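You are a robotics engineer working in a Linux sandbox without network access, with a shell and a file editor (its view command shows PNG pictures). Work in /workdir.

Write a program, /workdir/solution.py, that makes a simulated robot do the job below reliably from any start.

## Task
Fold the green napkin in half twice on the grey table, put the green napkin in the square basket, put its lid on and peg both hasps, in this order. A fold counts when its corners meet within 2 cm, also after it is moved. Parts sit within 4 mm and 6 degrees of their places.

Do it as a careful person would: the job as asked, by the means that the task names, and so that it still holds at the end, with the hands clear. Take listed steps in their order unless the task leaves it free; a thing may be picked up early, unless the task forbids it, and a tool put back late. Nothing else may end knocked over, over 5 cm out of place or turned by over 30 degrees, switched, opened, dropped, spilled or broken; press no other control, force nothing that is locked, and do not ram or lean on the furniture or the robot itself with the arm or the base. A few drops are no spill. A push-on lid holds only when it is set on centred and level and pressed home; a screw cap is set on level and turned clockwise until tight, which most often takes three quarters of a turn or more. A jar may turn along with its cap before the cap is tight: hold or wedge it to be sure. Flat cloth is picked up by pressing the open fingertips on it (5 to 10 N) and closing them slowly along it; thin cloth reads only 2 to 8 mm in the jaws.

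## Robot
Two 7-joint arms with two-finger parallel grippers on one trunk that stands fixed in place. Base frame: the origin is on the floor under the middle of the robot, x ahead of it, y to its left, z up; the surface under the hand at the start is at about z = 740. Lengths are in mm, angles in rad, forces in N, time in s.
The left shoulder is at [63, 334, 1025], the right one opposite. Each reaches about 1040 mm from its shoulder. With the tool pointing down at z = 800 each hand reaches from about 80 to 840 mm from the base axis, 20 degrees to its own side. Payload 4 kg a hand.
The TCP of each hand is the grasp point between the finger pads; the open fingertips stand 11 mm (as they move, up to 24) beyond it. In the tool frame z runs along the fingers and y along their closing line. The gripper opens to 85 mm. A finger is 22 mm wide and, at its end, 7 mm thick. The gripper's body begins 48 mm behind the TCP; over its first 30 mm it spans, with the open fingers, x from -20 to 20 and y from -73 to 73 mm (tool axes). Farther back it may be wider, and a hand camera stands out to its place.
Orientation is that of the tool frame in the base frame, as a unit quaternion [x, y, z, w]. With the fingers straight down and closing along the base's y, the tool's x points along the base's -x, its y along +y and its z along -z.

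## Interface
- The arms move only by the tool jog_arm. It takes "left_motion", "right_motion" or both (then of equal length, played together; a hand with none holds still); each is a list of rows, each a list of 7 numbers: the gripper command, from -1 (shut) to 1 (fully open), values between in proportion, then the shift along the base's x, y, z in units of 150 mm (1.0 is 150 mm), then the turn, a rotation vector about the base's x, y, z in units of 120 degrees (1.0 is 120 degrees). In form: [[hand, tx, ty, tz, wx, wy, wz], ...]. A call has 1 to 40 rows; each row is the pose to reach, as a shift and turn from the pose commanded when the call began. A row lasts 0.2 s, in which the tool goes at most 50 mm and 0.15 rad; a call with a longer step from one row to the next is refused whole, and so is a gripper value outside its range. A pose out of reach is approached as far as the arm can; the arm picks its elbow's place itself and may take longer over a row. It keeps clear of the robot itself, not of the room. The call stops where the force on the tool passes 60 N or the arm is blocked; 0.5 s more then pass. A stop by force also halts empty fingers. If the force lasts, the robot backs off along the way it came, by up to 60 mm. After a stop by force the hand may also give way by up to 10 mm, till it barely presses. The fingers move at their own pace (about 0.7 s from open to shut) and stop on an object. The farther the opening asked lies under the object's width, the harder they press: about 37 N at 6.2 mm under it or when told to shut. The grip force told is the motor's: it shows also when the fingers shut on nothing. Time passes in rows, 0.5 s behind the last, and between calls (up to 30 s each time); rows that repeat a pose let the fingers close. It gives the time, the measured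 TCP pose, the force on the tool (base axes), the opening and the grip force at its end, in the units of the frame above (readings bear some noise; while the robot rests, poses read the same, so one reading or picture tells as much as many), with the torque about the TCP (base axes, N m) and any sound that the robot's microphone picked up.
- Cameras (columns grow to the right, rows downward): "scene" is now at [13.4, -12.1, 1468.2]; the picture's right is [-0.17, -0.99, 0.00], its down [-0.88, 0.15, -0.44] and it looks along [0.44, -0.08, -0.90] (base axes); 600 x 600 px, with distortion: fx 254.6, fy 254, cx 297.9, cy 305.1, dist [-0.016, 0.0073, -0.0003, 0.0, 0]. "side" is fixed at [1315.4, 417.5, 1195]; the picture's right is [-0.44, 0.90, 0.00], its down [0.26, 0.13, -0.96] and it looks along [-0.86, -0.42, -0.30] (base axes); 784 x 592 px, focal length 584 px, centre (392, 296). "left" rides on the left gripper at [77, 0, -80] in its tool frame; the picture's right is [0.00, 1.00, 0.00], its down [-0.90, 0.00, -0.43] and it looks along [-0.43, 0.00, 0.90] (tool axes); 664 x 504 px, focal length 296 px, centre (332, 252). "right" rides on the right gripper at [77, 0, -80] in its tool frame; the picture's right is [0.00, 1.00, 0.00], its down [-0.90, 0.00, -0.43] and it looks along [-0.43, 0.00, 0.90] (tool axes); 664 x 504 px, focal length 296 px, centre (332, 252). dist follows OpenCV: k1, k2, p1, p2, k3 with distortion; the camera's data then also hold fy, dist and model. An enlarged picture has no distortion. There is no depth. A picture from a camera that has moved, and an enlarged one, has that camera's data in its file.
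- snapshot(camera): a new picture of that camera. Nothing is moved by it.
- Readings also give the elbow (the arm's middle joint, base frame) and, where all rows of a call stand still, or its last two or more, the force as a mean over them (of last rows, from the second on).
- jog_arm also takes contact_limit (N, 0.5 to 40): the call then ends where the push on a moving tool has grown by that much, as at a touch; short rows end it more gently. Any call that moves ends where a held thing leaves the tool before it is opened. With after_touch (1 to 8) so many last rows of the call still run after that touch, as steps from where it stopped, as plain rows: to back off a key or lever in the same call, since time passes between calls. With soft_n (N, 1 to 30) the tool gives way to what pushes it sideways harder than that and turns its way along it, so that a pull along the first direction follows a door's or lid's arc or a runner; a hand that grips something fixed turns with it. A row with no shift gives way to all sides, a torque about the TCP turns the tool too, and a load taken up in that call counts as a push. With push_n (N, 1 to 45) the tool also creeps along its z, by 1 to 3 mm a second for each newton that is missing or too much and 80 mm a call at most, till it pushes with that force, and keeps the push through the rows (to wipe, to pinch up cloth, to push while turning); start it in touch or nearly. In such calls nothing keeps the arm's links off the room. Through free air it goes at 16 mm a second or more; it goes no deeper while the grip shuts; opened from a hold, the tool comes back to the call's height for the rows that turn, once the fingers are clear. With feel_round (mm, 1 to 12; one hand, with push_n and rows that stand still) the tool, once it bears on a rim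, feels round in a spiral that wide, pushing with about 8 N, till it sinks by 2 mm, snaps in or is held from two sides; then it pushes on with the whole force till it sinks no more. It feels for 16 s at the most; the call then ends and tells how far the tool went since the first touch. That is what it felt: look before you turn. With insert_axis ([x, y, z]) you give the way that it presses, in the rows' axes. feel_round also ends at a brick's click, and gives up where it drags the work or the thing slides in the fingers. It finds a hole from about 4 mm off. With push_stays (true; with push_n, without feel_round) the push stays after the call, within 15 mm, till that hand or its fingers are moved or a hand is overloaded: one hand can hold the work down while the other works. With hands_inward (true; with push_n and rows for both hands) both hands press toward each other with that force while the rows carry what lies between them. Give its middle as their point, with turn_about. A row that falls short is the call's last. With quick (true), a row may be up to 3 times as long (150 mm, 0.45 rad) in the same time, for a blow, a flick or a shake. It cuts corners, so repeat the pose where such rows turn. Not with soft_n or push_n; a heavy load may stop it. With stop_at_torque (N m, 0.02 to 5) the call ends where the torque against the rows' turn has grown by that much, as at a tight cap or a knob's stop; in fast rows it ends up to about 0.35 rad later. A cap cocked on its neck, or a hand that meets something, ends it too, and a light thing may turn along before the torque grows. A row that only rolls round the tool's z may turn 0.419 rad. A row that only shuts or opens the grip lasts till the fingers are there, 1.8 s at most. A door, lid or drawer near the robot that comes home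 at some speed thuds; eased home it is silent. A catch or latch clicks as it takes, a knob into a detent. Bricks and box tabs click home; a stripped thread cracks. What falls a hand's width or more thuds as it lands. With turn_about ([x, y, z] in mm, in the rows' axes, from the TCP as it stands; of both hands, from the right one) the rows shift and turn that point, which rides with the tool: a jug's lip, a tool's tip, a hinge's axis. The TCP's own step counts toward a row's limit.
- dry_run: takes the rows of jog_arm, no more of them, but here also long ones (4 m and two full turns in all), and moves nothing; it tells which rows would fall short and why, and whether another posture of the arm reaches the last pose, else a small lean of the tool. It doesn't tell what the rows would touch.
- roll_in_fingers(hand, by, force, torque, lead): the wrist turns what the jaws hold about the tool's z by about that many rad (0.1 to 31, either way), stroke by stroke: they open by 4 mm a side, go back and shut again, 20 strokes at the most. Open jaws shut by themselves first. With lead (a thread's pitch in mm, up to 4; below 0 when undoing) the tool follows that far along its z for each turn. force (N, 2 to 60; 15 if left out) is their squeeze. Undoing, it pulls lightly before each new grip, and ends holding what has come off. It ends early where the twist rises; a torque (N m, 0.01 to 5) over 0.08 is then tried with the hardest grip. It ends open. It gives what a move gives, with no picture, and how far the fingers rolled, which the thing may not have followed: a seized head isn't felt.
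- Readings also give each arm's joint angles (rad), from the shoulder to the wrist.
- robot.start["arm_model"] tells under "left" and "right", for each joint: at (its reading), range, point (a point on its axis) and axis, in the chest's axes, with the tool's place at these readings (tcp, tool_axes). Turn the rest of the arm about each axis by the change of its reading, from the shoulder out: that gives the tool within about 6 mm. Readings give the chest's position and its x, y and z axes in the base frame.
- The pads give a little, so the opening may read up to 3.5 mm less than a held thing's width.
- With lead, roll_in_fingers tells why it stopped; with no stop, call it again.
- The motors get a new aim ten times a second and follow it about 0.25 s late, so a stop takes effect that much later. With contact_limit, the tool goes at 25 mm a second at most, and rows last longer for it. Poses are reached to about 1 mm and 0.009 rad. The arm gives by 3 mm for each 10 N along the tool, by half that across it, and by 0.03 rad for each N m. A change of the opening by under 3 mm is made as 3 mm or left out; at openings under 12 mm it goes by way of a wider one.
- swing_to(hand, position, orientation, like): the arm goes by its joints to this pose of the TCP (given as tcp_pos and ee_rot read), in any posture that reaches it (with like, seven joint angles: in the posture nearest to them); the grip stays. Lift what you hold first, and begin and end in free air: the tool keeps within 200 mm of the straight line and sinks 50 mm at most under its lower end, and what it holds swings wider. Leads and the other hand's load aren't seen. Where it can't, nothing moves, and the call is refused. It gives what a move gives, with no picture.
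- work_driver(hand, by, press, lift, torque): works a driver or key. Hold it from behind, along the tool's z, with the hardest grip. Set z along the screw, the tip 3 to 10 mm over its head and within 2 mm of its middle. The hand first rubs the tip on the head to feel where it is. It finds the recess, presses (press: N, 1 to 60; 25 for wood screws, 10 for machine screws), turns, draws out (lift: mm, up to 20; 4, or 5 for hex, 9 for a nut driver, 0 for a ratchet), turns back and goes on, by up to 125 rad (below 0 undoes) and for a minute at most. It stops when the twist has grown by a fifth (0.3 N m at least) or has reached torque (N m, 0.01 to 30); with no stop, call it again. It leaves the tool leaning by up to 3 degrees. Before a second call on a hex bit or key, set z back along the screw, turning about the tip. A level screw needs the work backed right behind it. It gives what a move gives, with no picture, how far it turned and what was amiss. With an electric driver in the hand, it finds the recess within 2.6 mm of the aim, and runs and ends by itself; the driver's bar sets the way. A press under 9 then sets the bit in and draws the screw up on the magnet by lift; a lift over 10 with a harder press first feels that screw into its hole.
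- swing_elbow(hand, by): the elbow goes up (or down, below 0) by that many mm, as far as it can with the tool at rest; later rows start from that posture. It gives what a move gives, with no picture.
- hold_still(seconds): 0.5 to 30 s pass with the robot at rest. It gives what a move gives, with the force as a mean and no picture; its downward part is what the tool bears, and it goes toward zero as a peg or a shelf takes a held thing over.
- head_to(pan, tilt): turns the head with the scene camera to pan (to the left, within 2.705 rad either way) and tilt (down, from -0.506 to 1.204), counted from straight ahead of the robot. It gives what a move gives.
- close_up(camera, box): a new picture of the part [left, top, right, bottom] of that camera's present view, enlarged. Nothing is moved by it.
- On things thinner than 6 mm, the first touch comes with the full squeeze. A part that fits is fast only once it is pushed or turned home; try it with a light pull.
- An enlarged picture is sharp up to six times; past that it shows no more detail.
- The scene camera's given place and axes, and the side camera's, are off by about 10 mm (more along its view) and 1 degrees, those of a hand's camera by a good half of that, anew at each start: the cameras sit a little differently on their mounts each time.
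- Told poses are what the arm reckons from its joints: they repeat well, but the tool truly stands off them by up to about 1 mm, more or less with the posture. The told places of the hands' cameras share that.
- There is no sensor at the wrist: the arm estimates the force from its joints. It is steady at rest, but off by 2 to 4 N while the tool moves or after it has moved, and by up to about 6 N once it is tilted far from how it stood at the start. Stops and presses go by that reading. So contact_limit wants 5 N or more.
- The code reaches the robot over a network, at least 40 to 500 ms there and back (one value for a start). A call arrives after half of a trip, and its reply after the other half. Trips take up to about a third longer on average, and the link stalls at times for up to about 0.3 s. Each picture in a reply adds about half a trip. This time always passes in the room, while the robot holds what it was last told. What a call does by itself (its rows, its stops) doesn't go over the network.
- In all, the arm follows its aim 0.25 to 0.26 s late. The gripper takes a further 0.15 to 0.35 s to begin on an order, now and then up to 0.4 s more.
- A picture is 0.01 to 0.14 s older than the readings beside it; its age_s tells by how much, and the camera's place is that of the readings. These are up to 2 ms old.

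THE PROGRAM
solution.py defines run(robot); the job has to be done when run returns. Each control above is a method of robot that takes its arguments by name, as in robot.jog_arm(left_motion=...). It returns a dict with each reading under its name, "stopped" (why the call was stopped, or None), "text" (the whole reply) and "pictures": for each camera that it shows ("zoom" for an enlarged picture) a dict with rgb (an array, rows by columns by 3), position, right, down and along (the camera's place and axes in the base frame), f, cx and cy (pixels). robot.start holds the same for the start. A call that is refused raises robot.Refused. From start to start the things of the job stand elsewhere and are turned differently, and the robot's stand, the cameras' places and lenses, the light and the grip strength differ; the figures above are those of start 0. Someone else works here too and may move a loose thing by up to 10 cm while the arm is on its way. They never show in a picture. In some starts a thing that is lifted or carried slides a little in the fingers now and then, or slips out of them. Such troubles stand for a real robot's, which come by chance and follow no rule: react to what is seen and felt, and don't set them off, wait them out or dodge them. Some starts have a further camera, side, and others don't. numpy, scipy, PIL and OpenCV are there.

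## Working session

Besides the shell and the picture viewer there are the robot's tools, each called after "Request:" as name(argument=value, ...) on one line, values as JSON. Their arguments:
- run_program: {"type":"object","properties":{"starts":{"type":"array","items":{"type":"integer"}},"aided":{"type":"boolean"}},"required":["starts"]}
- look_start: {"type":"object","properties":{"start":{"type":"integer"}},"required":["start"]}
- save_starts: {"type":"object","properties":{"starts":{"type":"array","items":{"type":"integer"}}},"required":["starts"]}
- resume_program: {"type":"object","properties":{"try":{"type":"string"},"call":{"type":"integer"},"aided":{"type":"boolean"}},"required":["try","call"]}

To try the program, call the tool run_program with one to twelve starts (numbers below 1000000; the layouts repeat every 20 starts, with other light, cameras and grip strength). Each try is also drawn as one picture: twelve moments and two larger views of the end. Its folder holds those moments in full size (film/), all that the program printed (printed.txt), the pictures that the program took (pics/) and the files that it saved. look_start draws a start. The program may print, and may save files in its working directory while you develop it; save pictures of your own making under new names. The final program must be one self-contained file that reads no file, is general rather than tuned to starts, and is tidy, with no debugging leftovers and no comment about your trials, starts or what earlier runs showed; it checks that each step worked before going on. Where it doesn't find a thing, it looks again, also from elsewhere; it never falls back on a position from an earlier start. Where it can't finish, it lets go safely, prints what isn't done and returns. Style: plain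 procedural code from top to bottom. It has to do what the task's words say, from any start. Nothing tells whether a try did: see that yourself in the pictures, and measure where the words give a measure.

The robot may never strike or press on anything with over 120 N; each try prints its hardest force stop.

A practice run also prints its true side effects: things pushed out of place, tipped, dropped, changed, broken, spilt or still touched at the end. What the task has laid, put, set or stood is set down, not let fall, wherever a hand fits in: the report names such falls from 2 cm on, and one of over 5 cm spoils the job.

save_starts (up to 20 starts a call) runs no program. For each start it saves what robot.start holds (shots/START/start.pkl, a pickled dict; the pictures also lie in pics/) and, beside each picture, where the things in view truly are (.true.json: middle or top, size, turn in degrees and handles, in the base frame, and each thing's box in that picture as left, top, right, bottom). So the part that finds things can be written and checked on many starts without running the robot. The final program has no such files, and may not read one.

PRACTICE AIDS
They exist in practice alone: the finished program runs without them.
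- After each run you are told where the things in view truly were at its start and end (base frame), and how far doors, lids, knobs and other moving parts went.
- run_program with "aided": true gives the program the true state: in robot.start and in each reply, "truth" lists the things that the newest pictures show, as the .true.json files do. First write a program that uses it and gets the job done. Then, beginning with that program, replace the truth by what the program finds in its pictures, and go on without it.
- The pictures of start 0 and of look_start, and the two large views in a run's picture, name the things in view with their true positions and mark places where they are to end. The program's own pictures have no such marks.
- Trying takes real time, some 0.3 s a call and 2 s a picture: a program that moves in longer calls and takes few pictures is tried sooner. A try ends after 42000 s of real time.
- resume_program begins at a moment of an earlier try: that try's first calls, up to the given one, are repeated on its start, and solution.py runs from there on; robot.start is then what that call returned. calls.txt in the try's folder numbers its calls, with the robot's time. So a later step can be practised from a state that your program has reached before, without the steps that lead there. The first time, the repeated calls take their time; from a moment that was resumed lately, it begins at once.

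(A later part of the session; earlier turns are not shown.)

View /workdir/v/a.png

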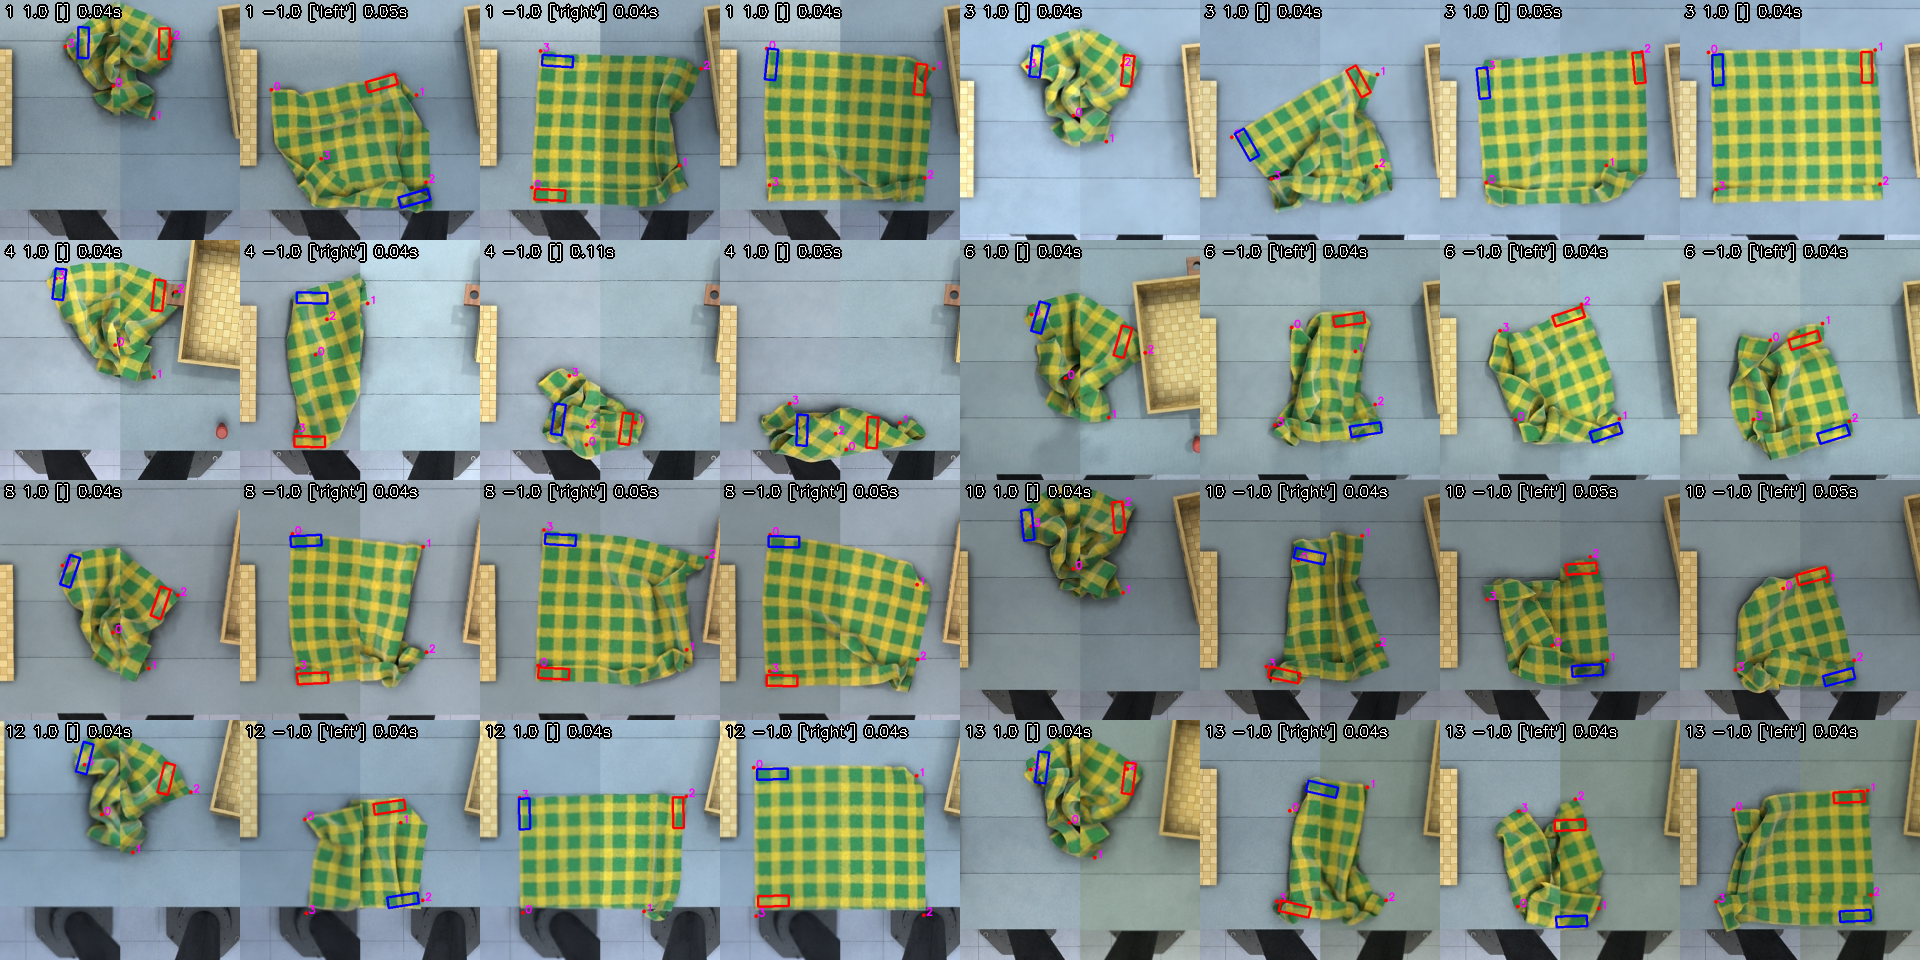

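```bash
cd /workdir && ls src tools && cat src/lib2.py src/dbg.py
```

```text
src:
cloth.py
cloth2.py
dbg.py
exp1.py
exp10.py
exp2.py
exp3.py
exp4.py
exp5.py
exp6.py
exp7.py
exp8.py
exp9.py
lib0.py
lib1.py
lib2.py

tools:
cal.py
fake.py
kin.py
ld.py
mk7.sh
mk8.sh
mont.py
rect.py
sv.py
t_fake.py
t_hold.py
tips.py
import re
import time
import cv2
import numpy as np
from scipy.optimize import least_squares
from scipy.spatial.transform import Rotation

HANDS = ("left", "right")
SIDE = {"left": 1, "right": -1}
SHOULDER = {"left": np.array([60.0, 335.0, 1025.0]), "right": np.array([60.0, -335.0, 1025.0])}
TABLE_Z = 740.0
UP = np.array([0.0, 0.0, 1.0])
TIP = 24.3
now = {}
grip = {"left": 85.0, "right": 85.0}

def note(reply):
    now.update({k: v for k, v in reply.items() if k != "pictures"})
    return reply

def where(hand):
    return np.array(now[hand + "_tcp_pos"], float)

def facing(hand):
    return Rotation.from_quat(now[hand + "_ee_rot"])

def gap(hand):
    return now[hand + "_gripper_width"]

def at(xy, z):
    return np.array([xy[0], xy[1], z], float)

def unit(angle):
    return np.array([np.cos(angle), np.sin(angle)])

def heading(v):
    return np.arctan2(v[1], v[0])

def nearest(angle, to, period):
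    return to + (angle - to + period / 2) % period - period / 2

def tool(yaw, lean=(0, 0)):
    """Fingers down, the camera toward yaw, the wrist leaning by lean (rad along x and y)."""
    return Rotation.from_rotvec([-lean[1], lean[0], 0]) * Rotation.from_euler("xz", [np.pi, yaw])

def bearing(hand, xy):
    return heading(np.asarray(xy)[:2] - SHOULDER[hand][:2])

def reaches(hand, pos, rot):
    return 272 < np.linalg.norm(pos - 309.5 * rot.apply(UP) - SHOULDER[hand]) < 718

def play(robot, tracks, regardless=False, **options):
    count = len(next(iter(tracks.values())))
    first = 0
    while first < count:
        last = min(first + 40, count)
        while any((t[last - 1][1] * facing(h).inv()).magnitude() > 2.8 for h, t in tracks.items()) or (last - first > 20 and any((r * facing(h).inv()).magnitude() > 2.8 for h, t in tracks.items() for _, r, _ in t[first:last])):
            last -= 1
        motions = {}
        for hand, track in tracks.items():
            origin, back = where(hand), facing(hand).inv()
            motions[hand + "_motion"] = [
                [float(np.clip(width / 42.5 - 1, -1, 1)), *((pos - origin) / 150).tolist(),
                 *((rot * back).as_rotvec() / np.radians(120)).tolist()]
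                for pos, rot, width in track[first:last]]
            grip[hand] = track[last - 1][2]
        reply = note(robot.jog_arm(**motions, **options))
        if reply["stopped"]:
            log('stopped', reply['stopped'][:110])
            if not (regardless and "left the tool" in reply["stopped"]):
                break
            last = first + int(re.search(r"row (\d+)", reply["stopped"])[1])
        first = last
    return reply

def move(robot, speed=230.0, **goals):
    """goals: hand=[(pos, rot or None, width or None), ...]"""
    options = {k: goals.pop(k) for k in list(goals) if k not in HANDS}
    state = {h: (where(h), facing(h), grip[h]) for h in goals}
    tracks = {h: [] for h in goals}
    for leg in range(len(next(iter(goals.values())))):
        ends, turns, rows = {}, {}, 1
        for h in goals:
            goal = list(goals[h][leg]) + [None, None]
            ends[h] = tuple(state[h][i] if goal[i] is None else goal[i] for i in range(3))
            middle = tool(bearing(h, (state[h][0] + ends[h][0]) / 2))
            turns[h] = middle, (state[h][1] * middle.inv()).as_rotvec(), (ends[h][1] * middle.inv()).as_rotvec()
            rows = max(rows, np.linalg.norm(ends[h][0] - state[h][0]) / (0.2 * speed), np.linalg.norm(turns[h][2] - turns[h][1]) / 0.14)
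        rows = int(np.ceil(rows))
        for h in goals:
            middle, a, b = turns[h]
            for s in np.arange(1, rows + 1) / rows:
                tracks[h].append((state[h][0] + s * (ends[h][0] - state[h][0]), Rotation.from_rotvec(a + s * (b - a)) * middle, ends[h][2]))
            state[h] = ends[h]
    reply = play(robot, tracks, **options)
    for h in goals:
        e = np.linalg.norm(where(h) - state[h][0]), (facing(h) * state[h][1].inv()).magnitude()
        if not reply['stopped'] and (e[0] > 6 or e[1] > 0.04) and 'push_n' not in options: log('SHORT', h, np.round(e, 2), state[h][0].round(), now[h + '_joint angles'])
    return reply

def stand(robot, hand, pos, rot):
    like = [-SIDE[hand] * bearing(hand, pos), 0.4, 0, 1.5, 0, 1.25, 0]
    note(robot.swing_to(hand=hand, position=list(map(float, pos)), orientation=rot.as_quat().tolist(), like=like))

def project(pic, points):
    d = np.asarray(points, float) - pic["position"]
    depth = d @ pic["along"]
    return np.stack([pic["cx"] + pic["f"] * (d @ pic["right"]) / depth, pic["cy"] + pic["f"] * (d @ pic["down"]) / depth], -1)

def top_view(pic, centre, half, z=TABLE_Z + 1, step=1.0):
    """rows along x, columns along y"""
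    a = np.arange(-half, half + step / 2, step)
    x, y = np.meshgrid(centre[0] + a, centre[1] + a, indexing="ij")
    uv = project(pic, np.stack([x, y, np.full_like(x, z)], -1)).astype(np.float32)
    return cv2.remap(pic["rgb"], uv[..., 0] - 0.5, uv[..., 1] - 0.5, cv2.INTER_LINEAR)

camera_error = {"left": np.zeros(6), "right": np.zeros(6)}

def corrected(pic, error):
    """The picture with its camera shifted (mm) and turned (rad) in its own axes."""
    axes = np.array([pic["right"], pic["down"], pic["along"]]).T
    right, down, along = (axes @ Rotation.from_rotvec(error[3:]).as_matrix()).T
    return dict(pic, position=pic["position"] + axes @ error[:3], right=right, down=down, along=along)

def on_plane(pic, uv, z):
    rays = np.outer(uv[:, 0] - pic["cx"], pic["right"]) + np.outer(uv[:, 1] - pic["cy"], pic["down"]) + pic["f"] * np.asarray(pic["along"])
    return (pic["position"] + rays * ((z - pic["position"][2]) / rays[:, 2])[:, None])[:, :2]

def mount_error(pics, centre, z):
    sift = cv2.SIFT_create(1500, contrastThreshold=0.01)
    found = []
    for pic in pics:
        keys, looks = sift.detectAndCompute(cv2.cvtColor(top_view(pic, centre, 200, z, 0.8), cv2.COLOR_RGB2GRAY), None)
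        xy = (np.array([k.pt[::-1] for k in keys]) - 0.25) * 0.8 - 200 + centre
        uv = project(pic, np.c_[xy, np.full(len(xy), z)])
        seen = (uv > 8).all(1) & (uv < (656, 295)).all(1)
        found.append((uv[seen], xy[seen], looks[seen]))
    pairs = []
    for i in range(len(pics)):
        for j in range(i):
            best = cv2.BFMatcher().knnMatch(found[i][2], found[j][2], k=2)
            a, b = np.array([(p.queryIdx, p.trainIdx) for p, q in best if p.distance < 0.75 * q.distance], int).reshape(-1, 2).T
            near = np.linalg.norm(found[i][1][a] - found[j][1][b], axis=1) < 45
            pairs.append((i, j, found[i][0][a[near]], found[j][0][b[near]]))

    def misses(error):
        cams = [corrected(pic, error) for pic in pics]
        return np.concatenate([(on_plane(cams[i], a, z) - on_plane(cams[j], b, z)).ravel() for i, j, a, b in pairs])

    error = np.zeros(6)
    for scale in (6, 2, 0.5):
        error = least_squares(misses, error, loss="cauchy", f_scale=scale, x_scale=[1, 1, 1, .003, .003, .003]).x
    r = np.linalg.norm(misses(error).reshape(-1, 2), axis=1)
    return error, (r < 1.5).sum(), len(r)

LAYOUTS = {0: [413, -354, 1079, 376, 18, 1059], 1: [478, -259, 996, 441, 132, 1071], 2: [470, -561, 1019, 376, 0, 1042], 3: [498, -382, 1021, 535, 97, 1003], 4: [519, -430, 1044, 454, 75, 1024], 5: [508, -530, 1034, 376, 10, 992], 6: [480, -518, 1078, 374, 41, 1059], 7: [492, -569, 1017, 376, -10, 1035], 8: [461, -473, 1084, 375, 21, 1009], 9: [420, -345, 1087, 541, 48, 1092], 10: [500, -373, 1010, 455, 67, 1073], 11: [472, -270, 1027, 520, 159, 1024], 12: [496, -223, 1001, 525, 142, 1033], 13: [472, -344, 1054, 375, 28, 1035], 14: [469, -370, 1079, 376, 27, 1017], 15: [434, -327, 1078, 376, 18, 1005], 16: [490, -236, 993, 502, 209, 1035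], 17: [462, -286, 1014, 436, 146, 1094], 18: [486, -243, 1025, 436, 145, 1094], 19: [407, -477, 1099, 543, -27, 1060]}
LOG = open('log.txt', 'w')
def log(*a):
    print(*a, file=LOG, flush=True)
def layout_of(robot):
    v = np.array(list(robot.start['right_tcp_pos']) + list(robot.start['left_tcp_pos']))
    return min(LAYOUTS, key=lambda k: np.abs(v - LAYOUTS[k]).sum())
def P(*a): return np.array(a, float)
def tr(reply=None, name="green napkin"):
    for t in (reply or now).get('truth', []):
        if t['name'] == name: return t
def rep(tag, hands=HANDS):
    log(tag, 't=%.1f' % now['t'], 'wall=%.0f' % (time.time() - T0), ' | '.join('%s %s F%s w%.1f g%.0f q3 %.1f q7 %.1f' % (h[0], now[h+'_tcp_pos'], np.round(now[h+'_contact_force']).astype(int).tolist(), now[h+'_gripper_width'], now[h+'_grasp_force'], now[h+'_joint angles'][2], now[h+'_joint angles'][6]) for h in hands))
def trs(name): return [t for t in now.get('truth', []) if t['name'] == name]
T0 = time.time()
NPIC = [0]
def snap(robot, cam, box=None, tag=''):
    import pickle
    r = note(robot.close_up(camera=cam, box=box) if box else robot.snapshot(camera=cam))
    t = tr(r)
    pic = r['pictures']['zoom' if box else cam]
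    NPIC[0] += 1
    name = 'p%02d_%s_%s' % (NPIC[0], cam, tag)
    cv2.imwrite(name + '.jpg', pic['rgb'][..., ::-1], [1, 96])
    pickle.dump(({k: v for k, v in pic.items() if k != 'rgb'}, dict(now)), open(name + '.pkl', 'wb'))
    log('   ', name, *([np.array(t['own_corners'], int).tolist(), t['lies_open'], t['top_z']] if t else []))
    return pic
```

```bash
cd /workdir && cat src/cloth2.py
```

```text
NAPKIN = 358.0
VIEW = 330

def photo(robot, hand, tag=''):
    return corrected(snap(robot, hand, tag=tag), camera_error[hand])

def square(centre, yaw, long, wide):
    return np.array([centre + a * long / 2 * unit(yaw) + b * wide / 2 * unit(yaw + np.pi / 2) for a, b in ((1, 1), (1, -1), (-1, -1), (-1, 1))])

def paint(shape, polygons):
    mask = np.zeros(shape, np.uint8)
    for p in polygons:
        cv2.fillConvexPoly(mask, cv2.convexHull(np.round(np.asarray(p)[:, ::-1]).astype(np.int32)), 1)
    return mask

def disc(radius):
    return cv2.getStructuringElement(cv2.MORPH_ELLIPSE, (2 * radius + 1, 2 * radius + 1))

def outlines(things):
    return [square(c, yaw, *size) for c, yaw in things for size in ((236, 236), (304, 44))]

def tints(view):
    """Red and blue against green, with the table's grey as 1."""
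    rgb = cv2.GaussianBlur(view.astype(np.float32), (0, 0), 1) + 3
    red, blue = rgb[..., 0] / rgb[..., 1], rgb[..., 2] / rgb[..., 1]
    grey = (rgb[..., 1] > 70) & (np.abs(red - 0.93) < 0.2) & (np.abs(blue - 1.05) < 0.2)
    return red / np.median(red[grey]), blue / np.median(blue[grey]), rgb[..., 1]

def cloth_in(pic, centre, things):
    red, blue, light = tints(top_view(pic, centre, VIEW))
    coloured = (np.minimum(red, blue) < 0.68) & (blue < 0.93) & (light > 20)
    hidden = [np.r_[p, on_plane(pic, project(pic, np.c_[p, np.full(4, top)]), TABLE_Z)] for thing, top in things for p in outlines([thing])]
    coloured &= cv2.dilate(paint(red.shape, [p - centre + VIEW for p in hidden]), disc(3)) == 0
    green = cv2.morphologyEx((coloured & (red < 0.8)).astype(np.uint8), cv2.MORPH_OPEN, disc(1))
    return coloured & (cv2.dilate(green, disc(26)) > 0)

def survey(robot, y, things, tag='top'):
    centre = np.array([480.0, y])
    move(robot, **{h: [(at(centre + (0, SIDE[h] * 130), 1050), tool(SIDE[h] * np.pi / 2), 50)] for h in HANDS})
    left, right = (cloth_in(photo(robot, h, tag), centre, things) for h in HANDS)
    mask = cv2.morphologyEx(np.c_[right[:, :VIEW], left[:, VIEW:]].astype(np.uint8), cv2.MORPH_OPEN, disc(1))
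    rim = max(cv2.findContours(mask, cv2.RETR_EXTERNAL, cv2.CHAIN_APPROX_NONE)[0], key=cv2.contourArea)
    return rim[:, 0, ::-1] + centre - VIEW

def area(rim):
    return cv2.contourArea(rim.astype(np.float32))

def raster(rim, origin, yaw, size, polygons=()):
    """The outline filled in, rows along yaw, with origin in the middle."""
    axes = np.array([unit(yaw), unit(yaw + np.pi / 2)]).T
    mask = np.zeros((2 * size + 1, 2 * size + 1), np.uint8)
    cv2.fillPoly(mask, [np.round(((rim - origin) @ axes + size)[:, ::-1]).astype(np.int32)], 1)
    return mask, paint(mask.shape, [(p - origin) @ axes + size for p in polygons]), axes

def pose(hand, tip, yaw, lean=(0, 0)):
    """The pose with the shut fingertips at tip, leaning further only as far as the arm's reach needs."""
    away = tip[:2] - SHOULDER[hand][:2]
    away = away / np.linalg.norm(away) * (1 if np.linalg.norm(away) < 330 else -1)
    for extra in np.arange(0, 1.2, 0.03):
        rot = tool(yaw, lean + extra * away)
        if reaches(hand, tip - TIP * rot.apply(UP), rot):
            break
    return tip - TIP * rot.apply(UP), rot

def tip_of(hand):
    return where(hand) + TIP * facing(hand).apply(UP)

def hold_between(left, right, inward=()):
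    """Two fingertip places as their middle, span and line (from right to left)."""
    return dict(middle=(left + right) / 2, span=np.linalg.norm(left - right), line=nearest(heading(left - right), np.pi / 2, 2 * np.pi), inward=inward, hands=HANDS)

def pair(hold, z, lean=(0, 0), splay=0.03, width=None, **changes):
    hold = dict(hold, **changes)
    along = unit(hold["line"])
    return {h: pose(h, at(hold["middle"] + SIDE[h] * hold["span"] / 2 * along, z), hold["line"] + np.pi * ((h == "right") != (h in hold["inward"])), lean + SIDE[h] * splay * along) + (width,) for h in hold["hands"]}

def carry(robot, poses, **options):
    return move(robot, regardless=True, **{h: [p[h] for p in poses] for h in poses[0]}, **options)

def bring(robot, hold, z, middle, line, top):
    """Lifts the held cloth from z to top while it turns and goes to its new place."""
    steps = [dict(middle=hold["middle"] + s * (middle - hold["middle"]), line=hold["line"] + s * (line - hold["line"])) for s in (0.25, 0.5, 0.75, 1)]
    reply = carry(robot, [pair(hold, z + (top - z) * rise, **step) for step, rise in zip(steps, (0.4, 0.75, 1, 1))])
    hold.update(steps[-1])
    return reply

def stroke(robot, hold, rows, **options):
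    """Both hands alike: rows of a shift from where they stand and an opening."""
    return play(robot, {h: [(where(h) + shift, facing(h), width) for shift, width in rows] for h in hold["hands"]}, regardless=True, **options)

def pinch(robot, hold, width, squeeze, plough=(0, 0), depth=0, splay=0.03):
    """Presses the open fingertips on the cloth, gathers a ridge between them and takes hold of it."""
    shorter = 57.15 - np.sqrt(57.15 ** 2 - (width / 2 - 5) ** 2)
    if carry(robot, [pair(hold, 840, width=width), pair(hold, TABLE_Z + depth + 4 - shorter, width=width)])["stopped"]:
        return False
    widths = np.r_[[width] * 4, np.linspace(width, 14, int((width - 14) / 7) + 1)]
    stroke(robot, hold, [(at(plough, 0) * (width - w) / 2, w) for w in widths], push_n=9); rep('gathered')
    hold["middle"] = hold["middle"] + np.array(plough) * (width - 14) / 2
    stroke(robot, hold, [(8 * UP, 17)])
    if splay > 0.1: carry(robot, [pair(hold, TABLE_Z + 4, splay=splay)])
    stroke(robot, hold, [(0 * UP, squeeze)])
    if max(map(gap, hold["hands"])) > 9:
        note(robot.hold_still(seconds=1))
    rep('PINCH')
    return min(map(gap, hold["hands"])) > 1.3

def let_go(robot, hold):
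    move(robot, **{h: [(at(where(h), TABLE_Z + TIP + 18), tool(heading(facing(h).apply([1, 0, 0])))), (None, None, 50), (None,), (at(where(h), 880),)] for h in hold["hands"]})

def inside(rim, point):
    return cv2.pointPolygonTest(rim.astype(np.float32), tuple(map(float, point)), True)

def sides_of(rim, last_way):
    """Pairs of the outline's tips with the way out across them, the likeliest edge of the napkin first."""
    tips = cv2.approxPolyDP(cv2.convexHull(rim.astype(np.float32)), 8, True)[:, 0]
    sides = []
    for i, j in zip(*np.triu_indices(len(tips), 1)):
        a, b = sorted((tips[i], tips[j]), key=lambda p: -p[1])
        length = np.linalg.norm(a - b)
        way = unit(heading(a - b) + np.pi / 2)
        way *= np.sign(way @ (a - rim.mean(0)))
        bulge = ((rim - a) @ way).max()
        dent = -min(0, *(inside(rim, p) for p in np.linspace(a, b, 12)))
        crooked = [np.mean([abs(inside(rim, tip - s * way)) for s in (25, 50, 75, 100, 125)]) for tip in (a, b)]
        score = min(length, NAPKIN - 20) - 1.2 * bulge - 0.6 * dent - 1.5 * np.minimum(crooked, 25).sum() + DICE.normal(0, 6)
        score = a @ unit(0.95) + b @ unit(-0.95) if last_way is None else score - 70 * (way @ last_way > 0.8)
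        if 150 < length < NAPKIN + 25:
            sides.append((score, a, b, way, max(crooked) + bulge < 14))
    return [side[1:] for side in sorted(sides, key=lambda side: -side[0])]

def pinch_spots(rim, line, footprint, things, near):
    """For each hand the places that it reaches with both fingers on the cloth and clear of other things."""
    mask, blocked, axes = raster(rim, rim.mean(0), line, 300, outlines(things))
    fits = cv2.erode(mask, np.ones(footprint, np.uint8)) > cv2.dilate(blocked, np.ones((51, 125), np.uint8))
    spots = rim.mean(0) + (np.argwhere(fits) - 300) @ axes.T
    return {h: spots[(spots[:, 0] > near + 32) & (np.abs(np.linalg.norm(spots - SHOULDER[h][:2], axis=1) - 488) < 224)] for h in HANDS}

def closest(points, to):
    return points[np.argmin(np.linalg.norm(points - to, axis=1))] if len(points) else np.full(2, np.inf)

def edge_hold(rim, last_way, things, near):
    """Where to pinch the two ends of an edge, and whether that edge will face ahead or back."""
    for a, b, way, clean in sides_of(rim, last_way):
        spots = pinch_spots(rim, heading(a - b), (27, 75) if clean else V['foot'], things, near)
        for tips in sorted([(a, b), (b, a)], key=lambda t: (t[1] - t[0]) @ (0.6 * np.sign(way[1]), 1)):
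            found = [closest(spots[h], tip) for h, tip in zip(HANDS, tips)]
            if np.linalg.norm(np.subtract(found, tips), axis=1).max() < 105:
                hold = hold_between(*found)
                hold["inward"] = [h for h, p in zip(HANDS, found) if np.pi / 2 + SIDE[h] * (hold["line"] - np.pi / 2 - bearing(h, p)) > 2.7]
                if hold["span"] > (190 if hold["inward"] else 130) and np.sin(hold["line"]) > -0.35:
                    return hold, np.sign(way @ unit(hold["line"] - np.pi / 2))
    return None, 0

def tip_hold(rim, things, near):
    """Where one hand can pinch an outlying tip of the cloth."""
    spots = pinch_spots(rim, np.pi / 2, (17, 65), things, near)
    way = unit(DICE.uniform(-np.pi, np.pi))
    for hand in HANDS[::1 if rim.mean(0)[1] + 100 * way[1] > 0 else -1]:
        if len(spots[hand]):
            spot = spots[hand][np.argmax(spots[hand] @ way)]
            return dict(middle=spot, span=0, line=np.pi / 2, inward=(), hands=(hand,)), np.sign(way[0])
    return None, 0

def spread(robot, hold, ahead, lane, near):
    """Lifts the napkin by an edge, pulls that taut and draws it out flat on the table."""
    log('HOLD', {k: np.round(v, 2).tolist() if k not in ('inward', 'hands') else v for k, v in hold.items()}, ahead)
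    for idle in set(HANDS) - set(hold["hands"]):
        move(robot, **{idle: [(np.array([480, lane + SIDE[idle] * 350, 1050]),)]})
    if not pinch(robot, hold, 50, 0):
        return let_go(robot, hold)
    start, end = (max(270, near - 40), 690) if ahead > 0 else (780, max(near + 65, 335))
    hold["span"] *= 0.98
    carry(robot, [pair(hold, 800)])
    bring(robot, hold, 800, np.array([start, lane]), np.pi / 2, 1100); rep('up')
    if hold["hands"] == HANDS:
        carry(robot, [pair(hold, 1100, span=345)], contact_limit=5); rep('stretch')
        hold["span"] = np.linalg.norm(tip_of("left") - tip_of("right")) - 5; log('span %.0f' % hold['span'])
    snap(robot, 'scene', tag='taut')
    path = ((start + ahead * 60, 1062), (start + ahead * 140, 1015), (end, 770), (end, 760), (end - ahead * 18, 745))
    carry(robot, [pair(hold, z, middle=np.array([x, lane])) for x, z in path], speed=200); rep('laid')
    rows = [(0, 0)] * 3 + [(w / 2, w) for w in (14, 23, 32, 41, 50)] + [(37, 50), (48, 50)]
    stroke(robot, hold, [(np.array([ahead * x, 0, 0]), w) for x, w in rows], push_n=6)
    stroke(robot, hold, [(25 * UP, 50), (60 * UP, 50)])

def edge_line(rim, a, b):
    """A point and the direction of the rim's straight edge that runs from near a to near b."""
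    along = (b - a) / np.linalg.norm(b - a)
    d = rim - a
    near = rim[(d @ along > 25) & ((rim - b) @ along < -25) & (np.abs(d @ [-along[1], along[0]]) < 25)]
    if len(near) < 20:
        return a, along
    vx, vy, x, y = cv2.fitLine(near.astype(np.float32), cv2.DIST_HUBER, 1, 0.01, 0.01).ravel()
    return np.array([x, y]), np.array([vx, vy])

def crossing(a, b):
    return a[0] + a[1] * np.linalg.solve(np.c_[a[1], -b[1]], b[0] - a[0])[0]

def corners_of(rim):
    """The corners of the four-sided outline: far left, far right, near right, near left."""
    centre, size, angle = cv2.minAreaRect(rim.astype(np.float32))
    yaw = nearest(np.radians(angle), 0, np.pi / 2)
    box = square(np.array(centre), yaw, *(size if abs(np.cos(yaw - np.radians(angle))) > 0.5 else size[::-1]))
    edges = [edge_line(rim, box[i - 1], box[i]) for i in range(4)]
    return np.array([crossing(edges[i], edges[(i + 1) % 4]) for i in range(4)])

def misfit(rim, long, wide):
    """How far the outline is from a rectangle of this size: in its sides' lengths, along them and at its corners."""
    c = corners_of(rim)
    sizes = np.linalg.norm(c - np.roll(c, 1, 0), axis=1) - (long, wide, long, wide)
    stray = max(abs(inside(rim, p)) for i in range(4) for p in np.linspace(c[i - 1], c[i], 21)[3:-3])
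    ears = [-inside(rim, p) for p in c]
    log('MISFIT', sizes.round(), 'stray %.1f' % stray, 'ears', np.round(ears), 'area %.3f' % (area(rim) / long / wide), c.round().tolist())
    return np.abs(sizes).max(), stray, max(ears)

def middle_hold(corners, insets, inward=()):
    left, right = (corners[0] + corners[3]) / 2, (corners[1] + corners[2]) / 2
    along = unit(heading(left - right))
    return hold_between(left - insets[0] * along, right + insets[1] * along, inward)

def set_free(robot, hold):
    back = {h: where(h) - 45 * facing(h).apply(UP) for h in HANDS}
    move(robot, speed=120, **{h: [(None, None, 22), (None,), (back[h],), (back[h] + 45 * UP, tool(heading(facing(h).apply([1, 0, 0]))))] for h in HANDS})

def fold(robot, hold, end, line, run, tag):
    """Pinches the fold's line at both ends, lifts till the halves hang together and draws them out on the table."""
    if not pinch(robot, hold, 52, V['squeeze'], splay=V['pre']):
        return let_go(robot, hold)
    see(robot, tag + 'shut')
    way = unit(line + np.pi / 2)
    carry(robot, [pair(hold, 840)]); see(robot, tag + 'half')
    bring(robot, hold, 840, end - run * way, line, 930)
    hold['span'] += 3
    if V['rock']: carry(robot, [pair(hold, 930, splay=V['rock']), pair(hold, 930)])
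    see(robot, tag + 'hang')
    path = ((run - 25, 878, 0), (run - 100, 868, 0.1), (100, 825, 0.27), (0, 753, 0.45))
    carry(robot, [pair(hold, z, lean * way, middle=end - back * way) for back, z, lean in path], speed=200); see(robot, tag + 'laid')
    set_free(robot, hold)
    return True

def stow(robot, corners, basket):
    """Takes the folded napkin by its crease and lays it out on the basket's floor."""
    along = unit(heading(corners[3] - corners[2]))
    inward = np.array([along[1], -along[0]])
    hold = hold_between(corners[3] - 26 * along + 24 * inward, corners[2] + 28 * along + 24 * inward)
    if not pinch(robot, hold, 74, V['squeeze2'], plough=inward, depth=4, splay=V['pre']):
        return let_go(robot, hold)
    see(robot, 'Tshut')
    carry(robot, [pair(hold, 850, middle=hold["middle"] + 40 * inward), pair(hold, 955, middle=hold["middle"] + 90 * inward)])
    hold["middle"] = hold["middle"] + 90 * inward
    if V['rock']: carry(robot, [pair(hold, 955, splay=V['rock']), pair(hold, 955)])
    see(robot, 'Thang')
    yaw = nearest(basket[1], 0, np.pi / 2)
    bring(robot, hold, 955, basket[0] + 40 * unit(yaw), yaw + np.pi / 2, 955)
    carry(robot, [pair(hold, 895, middle=basket[0] + 92 * unit(yaw))]); see(robot, 'Tover')
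    path = ((88, 865, 0), (45, 853, 0.05), (-10, 815, 0.1), (-62, 758, 0.15))
    carry(robot, [pair(hold, z, -lean * unit(yaw), middle=basket[0] + x * unit(yaw)) for x, z, lean in path], speed=150); see(robot, 'Tlaid')
    set_free(robot, hold)
    return True
```

```bash
cd /workdir && cat src/exp10.py; cat tools/fake.py tools/t_fake.py; cat tools/kin.py
```

```text
V = {}
DICE = np.random.default_rng(1)
def corners_log(tag):
    t = tr()
    if not t: return log('##', tag, 'unseen')
    c = np.array(t['own_corners']); d = np.linalg.norm(c[:, None] - c, axis=2)
    log('##', tag, 't=%.0f' % now['t'], c.astype(int).tolist(), 'open', t['lies_open'], 'top', t['top_z'], 'dist', np.sort(d[np.triu_indices(4, 1)]).round().astype(int).tolist())
def see(robot, tag):
    rep(tag); snap(robot, 'right' if tag[0] != '1' else 'left', tag=tag); corners_log(tag)
def calibrate(robot, targets):
    pics = {h: [] for h in HANDS}
    for d, z, yaw in [((-70, 0), 1050, 0), ((0, 70), 980, -1.2), ((30, 0), 920, 0), ((0, -70), 980, 1.3)]:
        move(robot, **{h: [(at(targets[h][0] + np.array(d) * (1, SIDE[h]), z), tool(yaw * SIDE[h]))] for h in HANDS})
        for h in HANDS: pics[h].append(snap(robot, h, tag='cal'))
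    for h in HANDS:
        camera_error[h], good, total = mount_error(pics[h], *targets[h]); log('CAL', h, camera_error[h].round(3), good, total)
def pose_of(name):
    t = tr(name=name); return P(*t['centre'][:2]), np.radians(t['yaw'] + 90)
def run(robot):
    note(robot.start)
    k = layout_of(robot)
    v = STARTS.index(k)
    V.update(foot=[(17, 65), (23, 71)][v % 2], **[dict(squeeze=3.3, squeeze2=4, pre=0.03, rock=0.35), dict(squeeze=3.3, squeeze2=0, pre=0.2, rock=0)][v // 2 % 2])
    log('layout', k, V)
    lid = pose_of('plaited lid'); basket = pose_of('plaited basket'); nap = P(*tr()['centre'][:2]); pegs = [t['centre'] for t in trs('basket peg')]
    near = tr(name='grey table')['top'][0] - 345
    for h in HANDS:
        stand(robot, h, P(480, SIDE[h] * 260, 1090), tool(0, (-0.2, 0)))
    calibrate(robot, {'left': (lid[0], 752), 'right': (basket[0], 745)})
    lane = max([p[:, 1].max() for p in outlines([basket])] + [p[1] + 30 for p in pegs]) + 215
    for attempt in range(3):
        snap(robot, 'left'); lid = pose_of('plaited lid')
        park = P(max(lid[0][0], 420), lane + 180 + 35 + 118)
        turn = nearest(-lid[1], 0, np.pi)
        if np.linalg.norm(lid[0] - park) < 10 and abs(turn) < 0.1: break
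        move(robot, left=[(at(lid[0], 860), tool(-turn / 2 + 0.3), 60)]); snap(robot, 'left', tag='knob'); lid = pose_of('plaited lid')
        move(robot, left=[(at(lid[0], 830),), (at(lid[0], 781),), (None, None, 0)])
        move(robot, left=[(at(lid[0], 795),), (at(park, 795),), (None, tool(turn / 2 + 0.3)), (at(park, 782),)]); rep('lid down', ['left'])
        move(robot, left=[(None, None, 60), (at(where('left'), 900),)])
    snap(robot, 'right'); basket = pose_of('plaited basket')
    things = [(lid, 752), (basket, 800)]
    y, ahead = nap[1], 0
    for it in range(9):
        rim = survey(robot, y, things); corners_log('survey %d' % it)
        size, stray, ear = misfit(rim, NAPKIN, NAPKIN)
        if size < 12 and stray < 8 and ear < 25: break
        if now['t'] > LIMIT: return
        hold, ahead = edge_hold(rim, P(ahead, 0) if it else None, [lid, basket], near)
        if not hold: hold, ahead = tip_hold(rim, [lid, basket], near)
        if not hold: log('NO HOLD'); continue
        spread(robot, hold, ahead, lane, near)
        y = lane
    else: return
    x = max(near + 45, 330) + 160
    if not fold(robot, middle_hold(corners_of(rim), (19, 19), ['right']), P(x, lane + 125), 0, 280, '1'): return
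    rim = survey(robot, lane + 40, things, 'fold1'); corners_log('FOLD1'); misfit(rim, NAPKIN, NAPKIN / 2)
    if not fold(robot, middle_hold(corners_of(rim), (24, 29)), P(max(near + 70, 390), lane), np.pi / 2, 290, '2'): return
    rim = survey(robot, lane, things, 'fold2'); corners_log('FOLD2'); misfit(rim, NAPKIN / 2, NAPKIN / 2)
    if not stow(robot, corners_of(rim), basket): return
    move(robot, left=[(P(480, lane + 100, 1000), tool(1.2))], right=[(at(basket[0], 950), tool(0))])
    snap(robot, 'right', tag='end'); corners_log('END')
STARTS = [0, 1, 3, 4, 6, 8, 9, 10, 12, 13, 16, 19]
LIMIT = 185
"""A kinematic stand-in for the robot: checks rows, reach and plain errors."""
import numpy as np, pickle
from scipy.spatial.transform import Rotation as R
class Refused(Exception): pass
class Fake:
    Refused=Refused
    def __init__(s,k,truth=None):
        s.start=pickle.load(open(f'/workdir/shots/{k}/start.pkl','rb')); s.st={k:v for k,v in s.start.items()}; s.st['stopped']=None
        if truth: s.st['truth']=s.start['truth']=truth
        s.bad=[]
    def out(s): return dict(s.st)
    def jog_arm(s,**kw):
        n=[len(kw[k]) for k in kw if k.endswith('_motion')]; assert len(set(n))==1 and 1<=n[0]<=40,n
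        for h,sg in (('left',1),('right',-1)):
            m=kw.get(h+'_motion')
            if not m: continue
            p0=np.array(s.st[h+'_tcp_pos'],float); r0=R.from_quat(s.st[h+'_ee_rot']); p,r=p0,r0
            for row in m:
                q=p0+150*np.array(row[1:4]); t=R.from_rotvec(np.radians(120)*np.array(row[4:]))*r0
                assert np.linalg.norm(q-p)<=50 and (t*r.inv()).magnitude()<=0.15,(h,np.linalg.norm(q-p),(t*r.inv()).magnitude())
                p,r=q,t; S=np.array([60,335*sg,1025]); d=np.linalg.norm(p-309.5*r.apply([0,0,1])-S)
                x=r.apply([1,0,0]); dy=(np.arctan2(x[1],x[0])-np.arctan2(*(p-S)[1::-1])+np.pi)%(2*np.pi)-np.pi
                if not 250<d<732 or (abs(dy)>2.8 and s.st['t']>3): s.bad.append((h,round(s.st['t'],1),p.round().tolist(),round(d),round(dy,2)))
            s.st[h+'_tcp_pos']=p.round(1).tolist(); s.st[h+'_ee_rot']=r.as_quat().tolist(); s.st[h+'_gripper_width']=max(2.3,(m[-1][0]+1)*42.5)
        s.st['t']+=0.2*n[0]+0.7
        return s.out()
    def swing_to(s,hand,position,orientation,like=None):
        s.st[hand+'_tcp_pos']=position; s.st[hand+'_ee_rot']=orientation; s.st['t']+=3; return s.out()
    def hold_still(s,seconds): s.st['t']+=seconds; return s.out()
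    def snapshot(s,camera): return s.out()
import sys,os,json; sys.path.insert(0,'/workdir/tools'); os.chdir('/tmp')
from fake import *
exec(open('/workdir/solution.py').read())
snap=lambda *a,**k:None
for k in STARTS+[5]:
    T=json.load(open(f'/workdir/shots/{k}/pics/000_scene.true.json'))['things']
    r=Fake(k,T); note(r.start); V.update(foot=(17,65),squeeze=3.3,squeeze2=4,pre=0.2,rock=0.35)
    basket=pose_of('plaited basket'); near = tr(name='grey table')['top'][0] - 345
    lane = max([p[:, 1].max() for p in outlines([basket])]) + 215
    def rimof(c,y,a,b):
        q=square(c,y,a,b); return np.concatenate([np.linspace(q[i-1],q[i],200) for i in range(4)])
    def home(): move(r, **{h: [(at(P(480,lane) + (0, SIDE[h] * 130), 1050), tool(SIDE[h] * np.pi / 2), 50)] for h in HANDS})
    for h in HANDS: stand(r,h,P(480, SIDE[h] * 260, 1090), tool(0, (-0.2, 0)))
    for w in (0,1,2,3):
        home(); rim=rimof(P(max(near+210,490),lane),0.05,358,358)
        hold,ahead=edge_hold(rim,unit(w*np.pi/2),[basket],near); spread(r,hold,ahead,lane,near)
    home(); hold,ahead=tip_hold(rim,[basket],near); spread(r,hold,ahead,lane,near)
    home(); t0=r.st['t']; x = max(near + 45, 330) + 160
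    fold(r, middle_hold(corners_of(rim), (19, 19), ['right']), P(x, lane + 125), 0, 280, '1'); home(); t1=r.st['t']
    fold(r, middle_hold(corners_of(rimof(P(x,lane+60),0,358,179)), (24, 29)), P(max(near + 70, 390), lane), np.pi / 2, 290, '2'); home(); t2=r.st['t']
    stow(r,corners_of(rimof(P(max(near + 70, 390)+65,lane),0,179,179)),basket)
    print(k,round(t0),round(t1),round(t2),round(r.st['t']),len(r.bad),r.bad[::max(1,len(r.bad)//3)])
import pickle,numpy as np
from scipy.spatial.transform import Rotation as R
S=pickle.load(open('/workdir/shots/0/start.pkl','rb'))
AM=S['arm_model']; CH=np.array(S['chest position'])
def fk(h,q,pts=False):
    m=AM[h]; Rm=np.eye(3); t=np.zeros(3); P=[];A=[]
    for i in range(7):
        p=Rm@np.array(m['point'][i])+t; a=Rm@np.array(m['axis'][i]); a/=np.linalg.norm(a)
        P.append(p+CH);A.append(a)
        r=R.from_rotvec(a*(q[i]-m['at'][i])).as_matrix()
        Rm=r@Rm; t=r@(t-p)+p
    pos=Rm@np.array(m['tcp'])+t+CH; rot=Rm@np.array(m['tool_axes']).T
    return (pos,rot,np.array(P),np.array(A)) if pts else (pos,rot)
def ik(h,pos,rot,q0,it=60):
    q=np.array(q0,float); lo,hi=np.array(AM[h]['range']).T
    for _ in range(it):
        p,r,P,A=fk(h,q,True)
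        e=np.r_[(pos-p)/300,R.from_matrix(rot.as_matrix()@r.T).as_rotvec()]
        J=np.r_[np.cross(A,p-P).T/300,A.T]
        q=np.clip(q+J.T@np.linalg.solve(J@J.T+1e-3*np.eye(6),e*min(1,.3/(np.linalg.norm(e)+1e-9))),lo,hi)
        if np.linalg.norm(e)<1e-4: break
    return q,np.linalg.norm(e[:3])*300
if __name__=='__main__':
    for q4 in (0.035,0.3,0.5,2.3,2.45,2.53):
        p,r,P,A=fk('right',[0,.4,0,q4,0,1.25,0],True)
        print(q4,np.linalg.norm(P[5]-P[1]),np.linalg.norm(p-P[5]),P[1])
    for h in('left','right'):
        p,r,P,A=fk(h,[0,.4,0,1.5,0,1.25,0],True);print(p,r.round(2),A.round(2))
```

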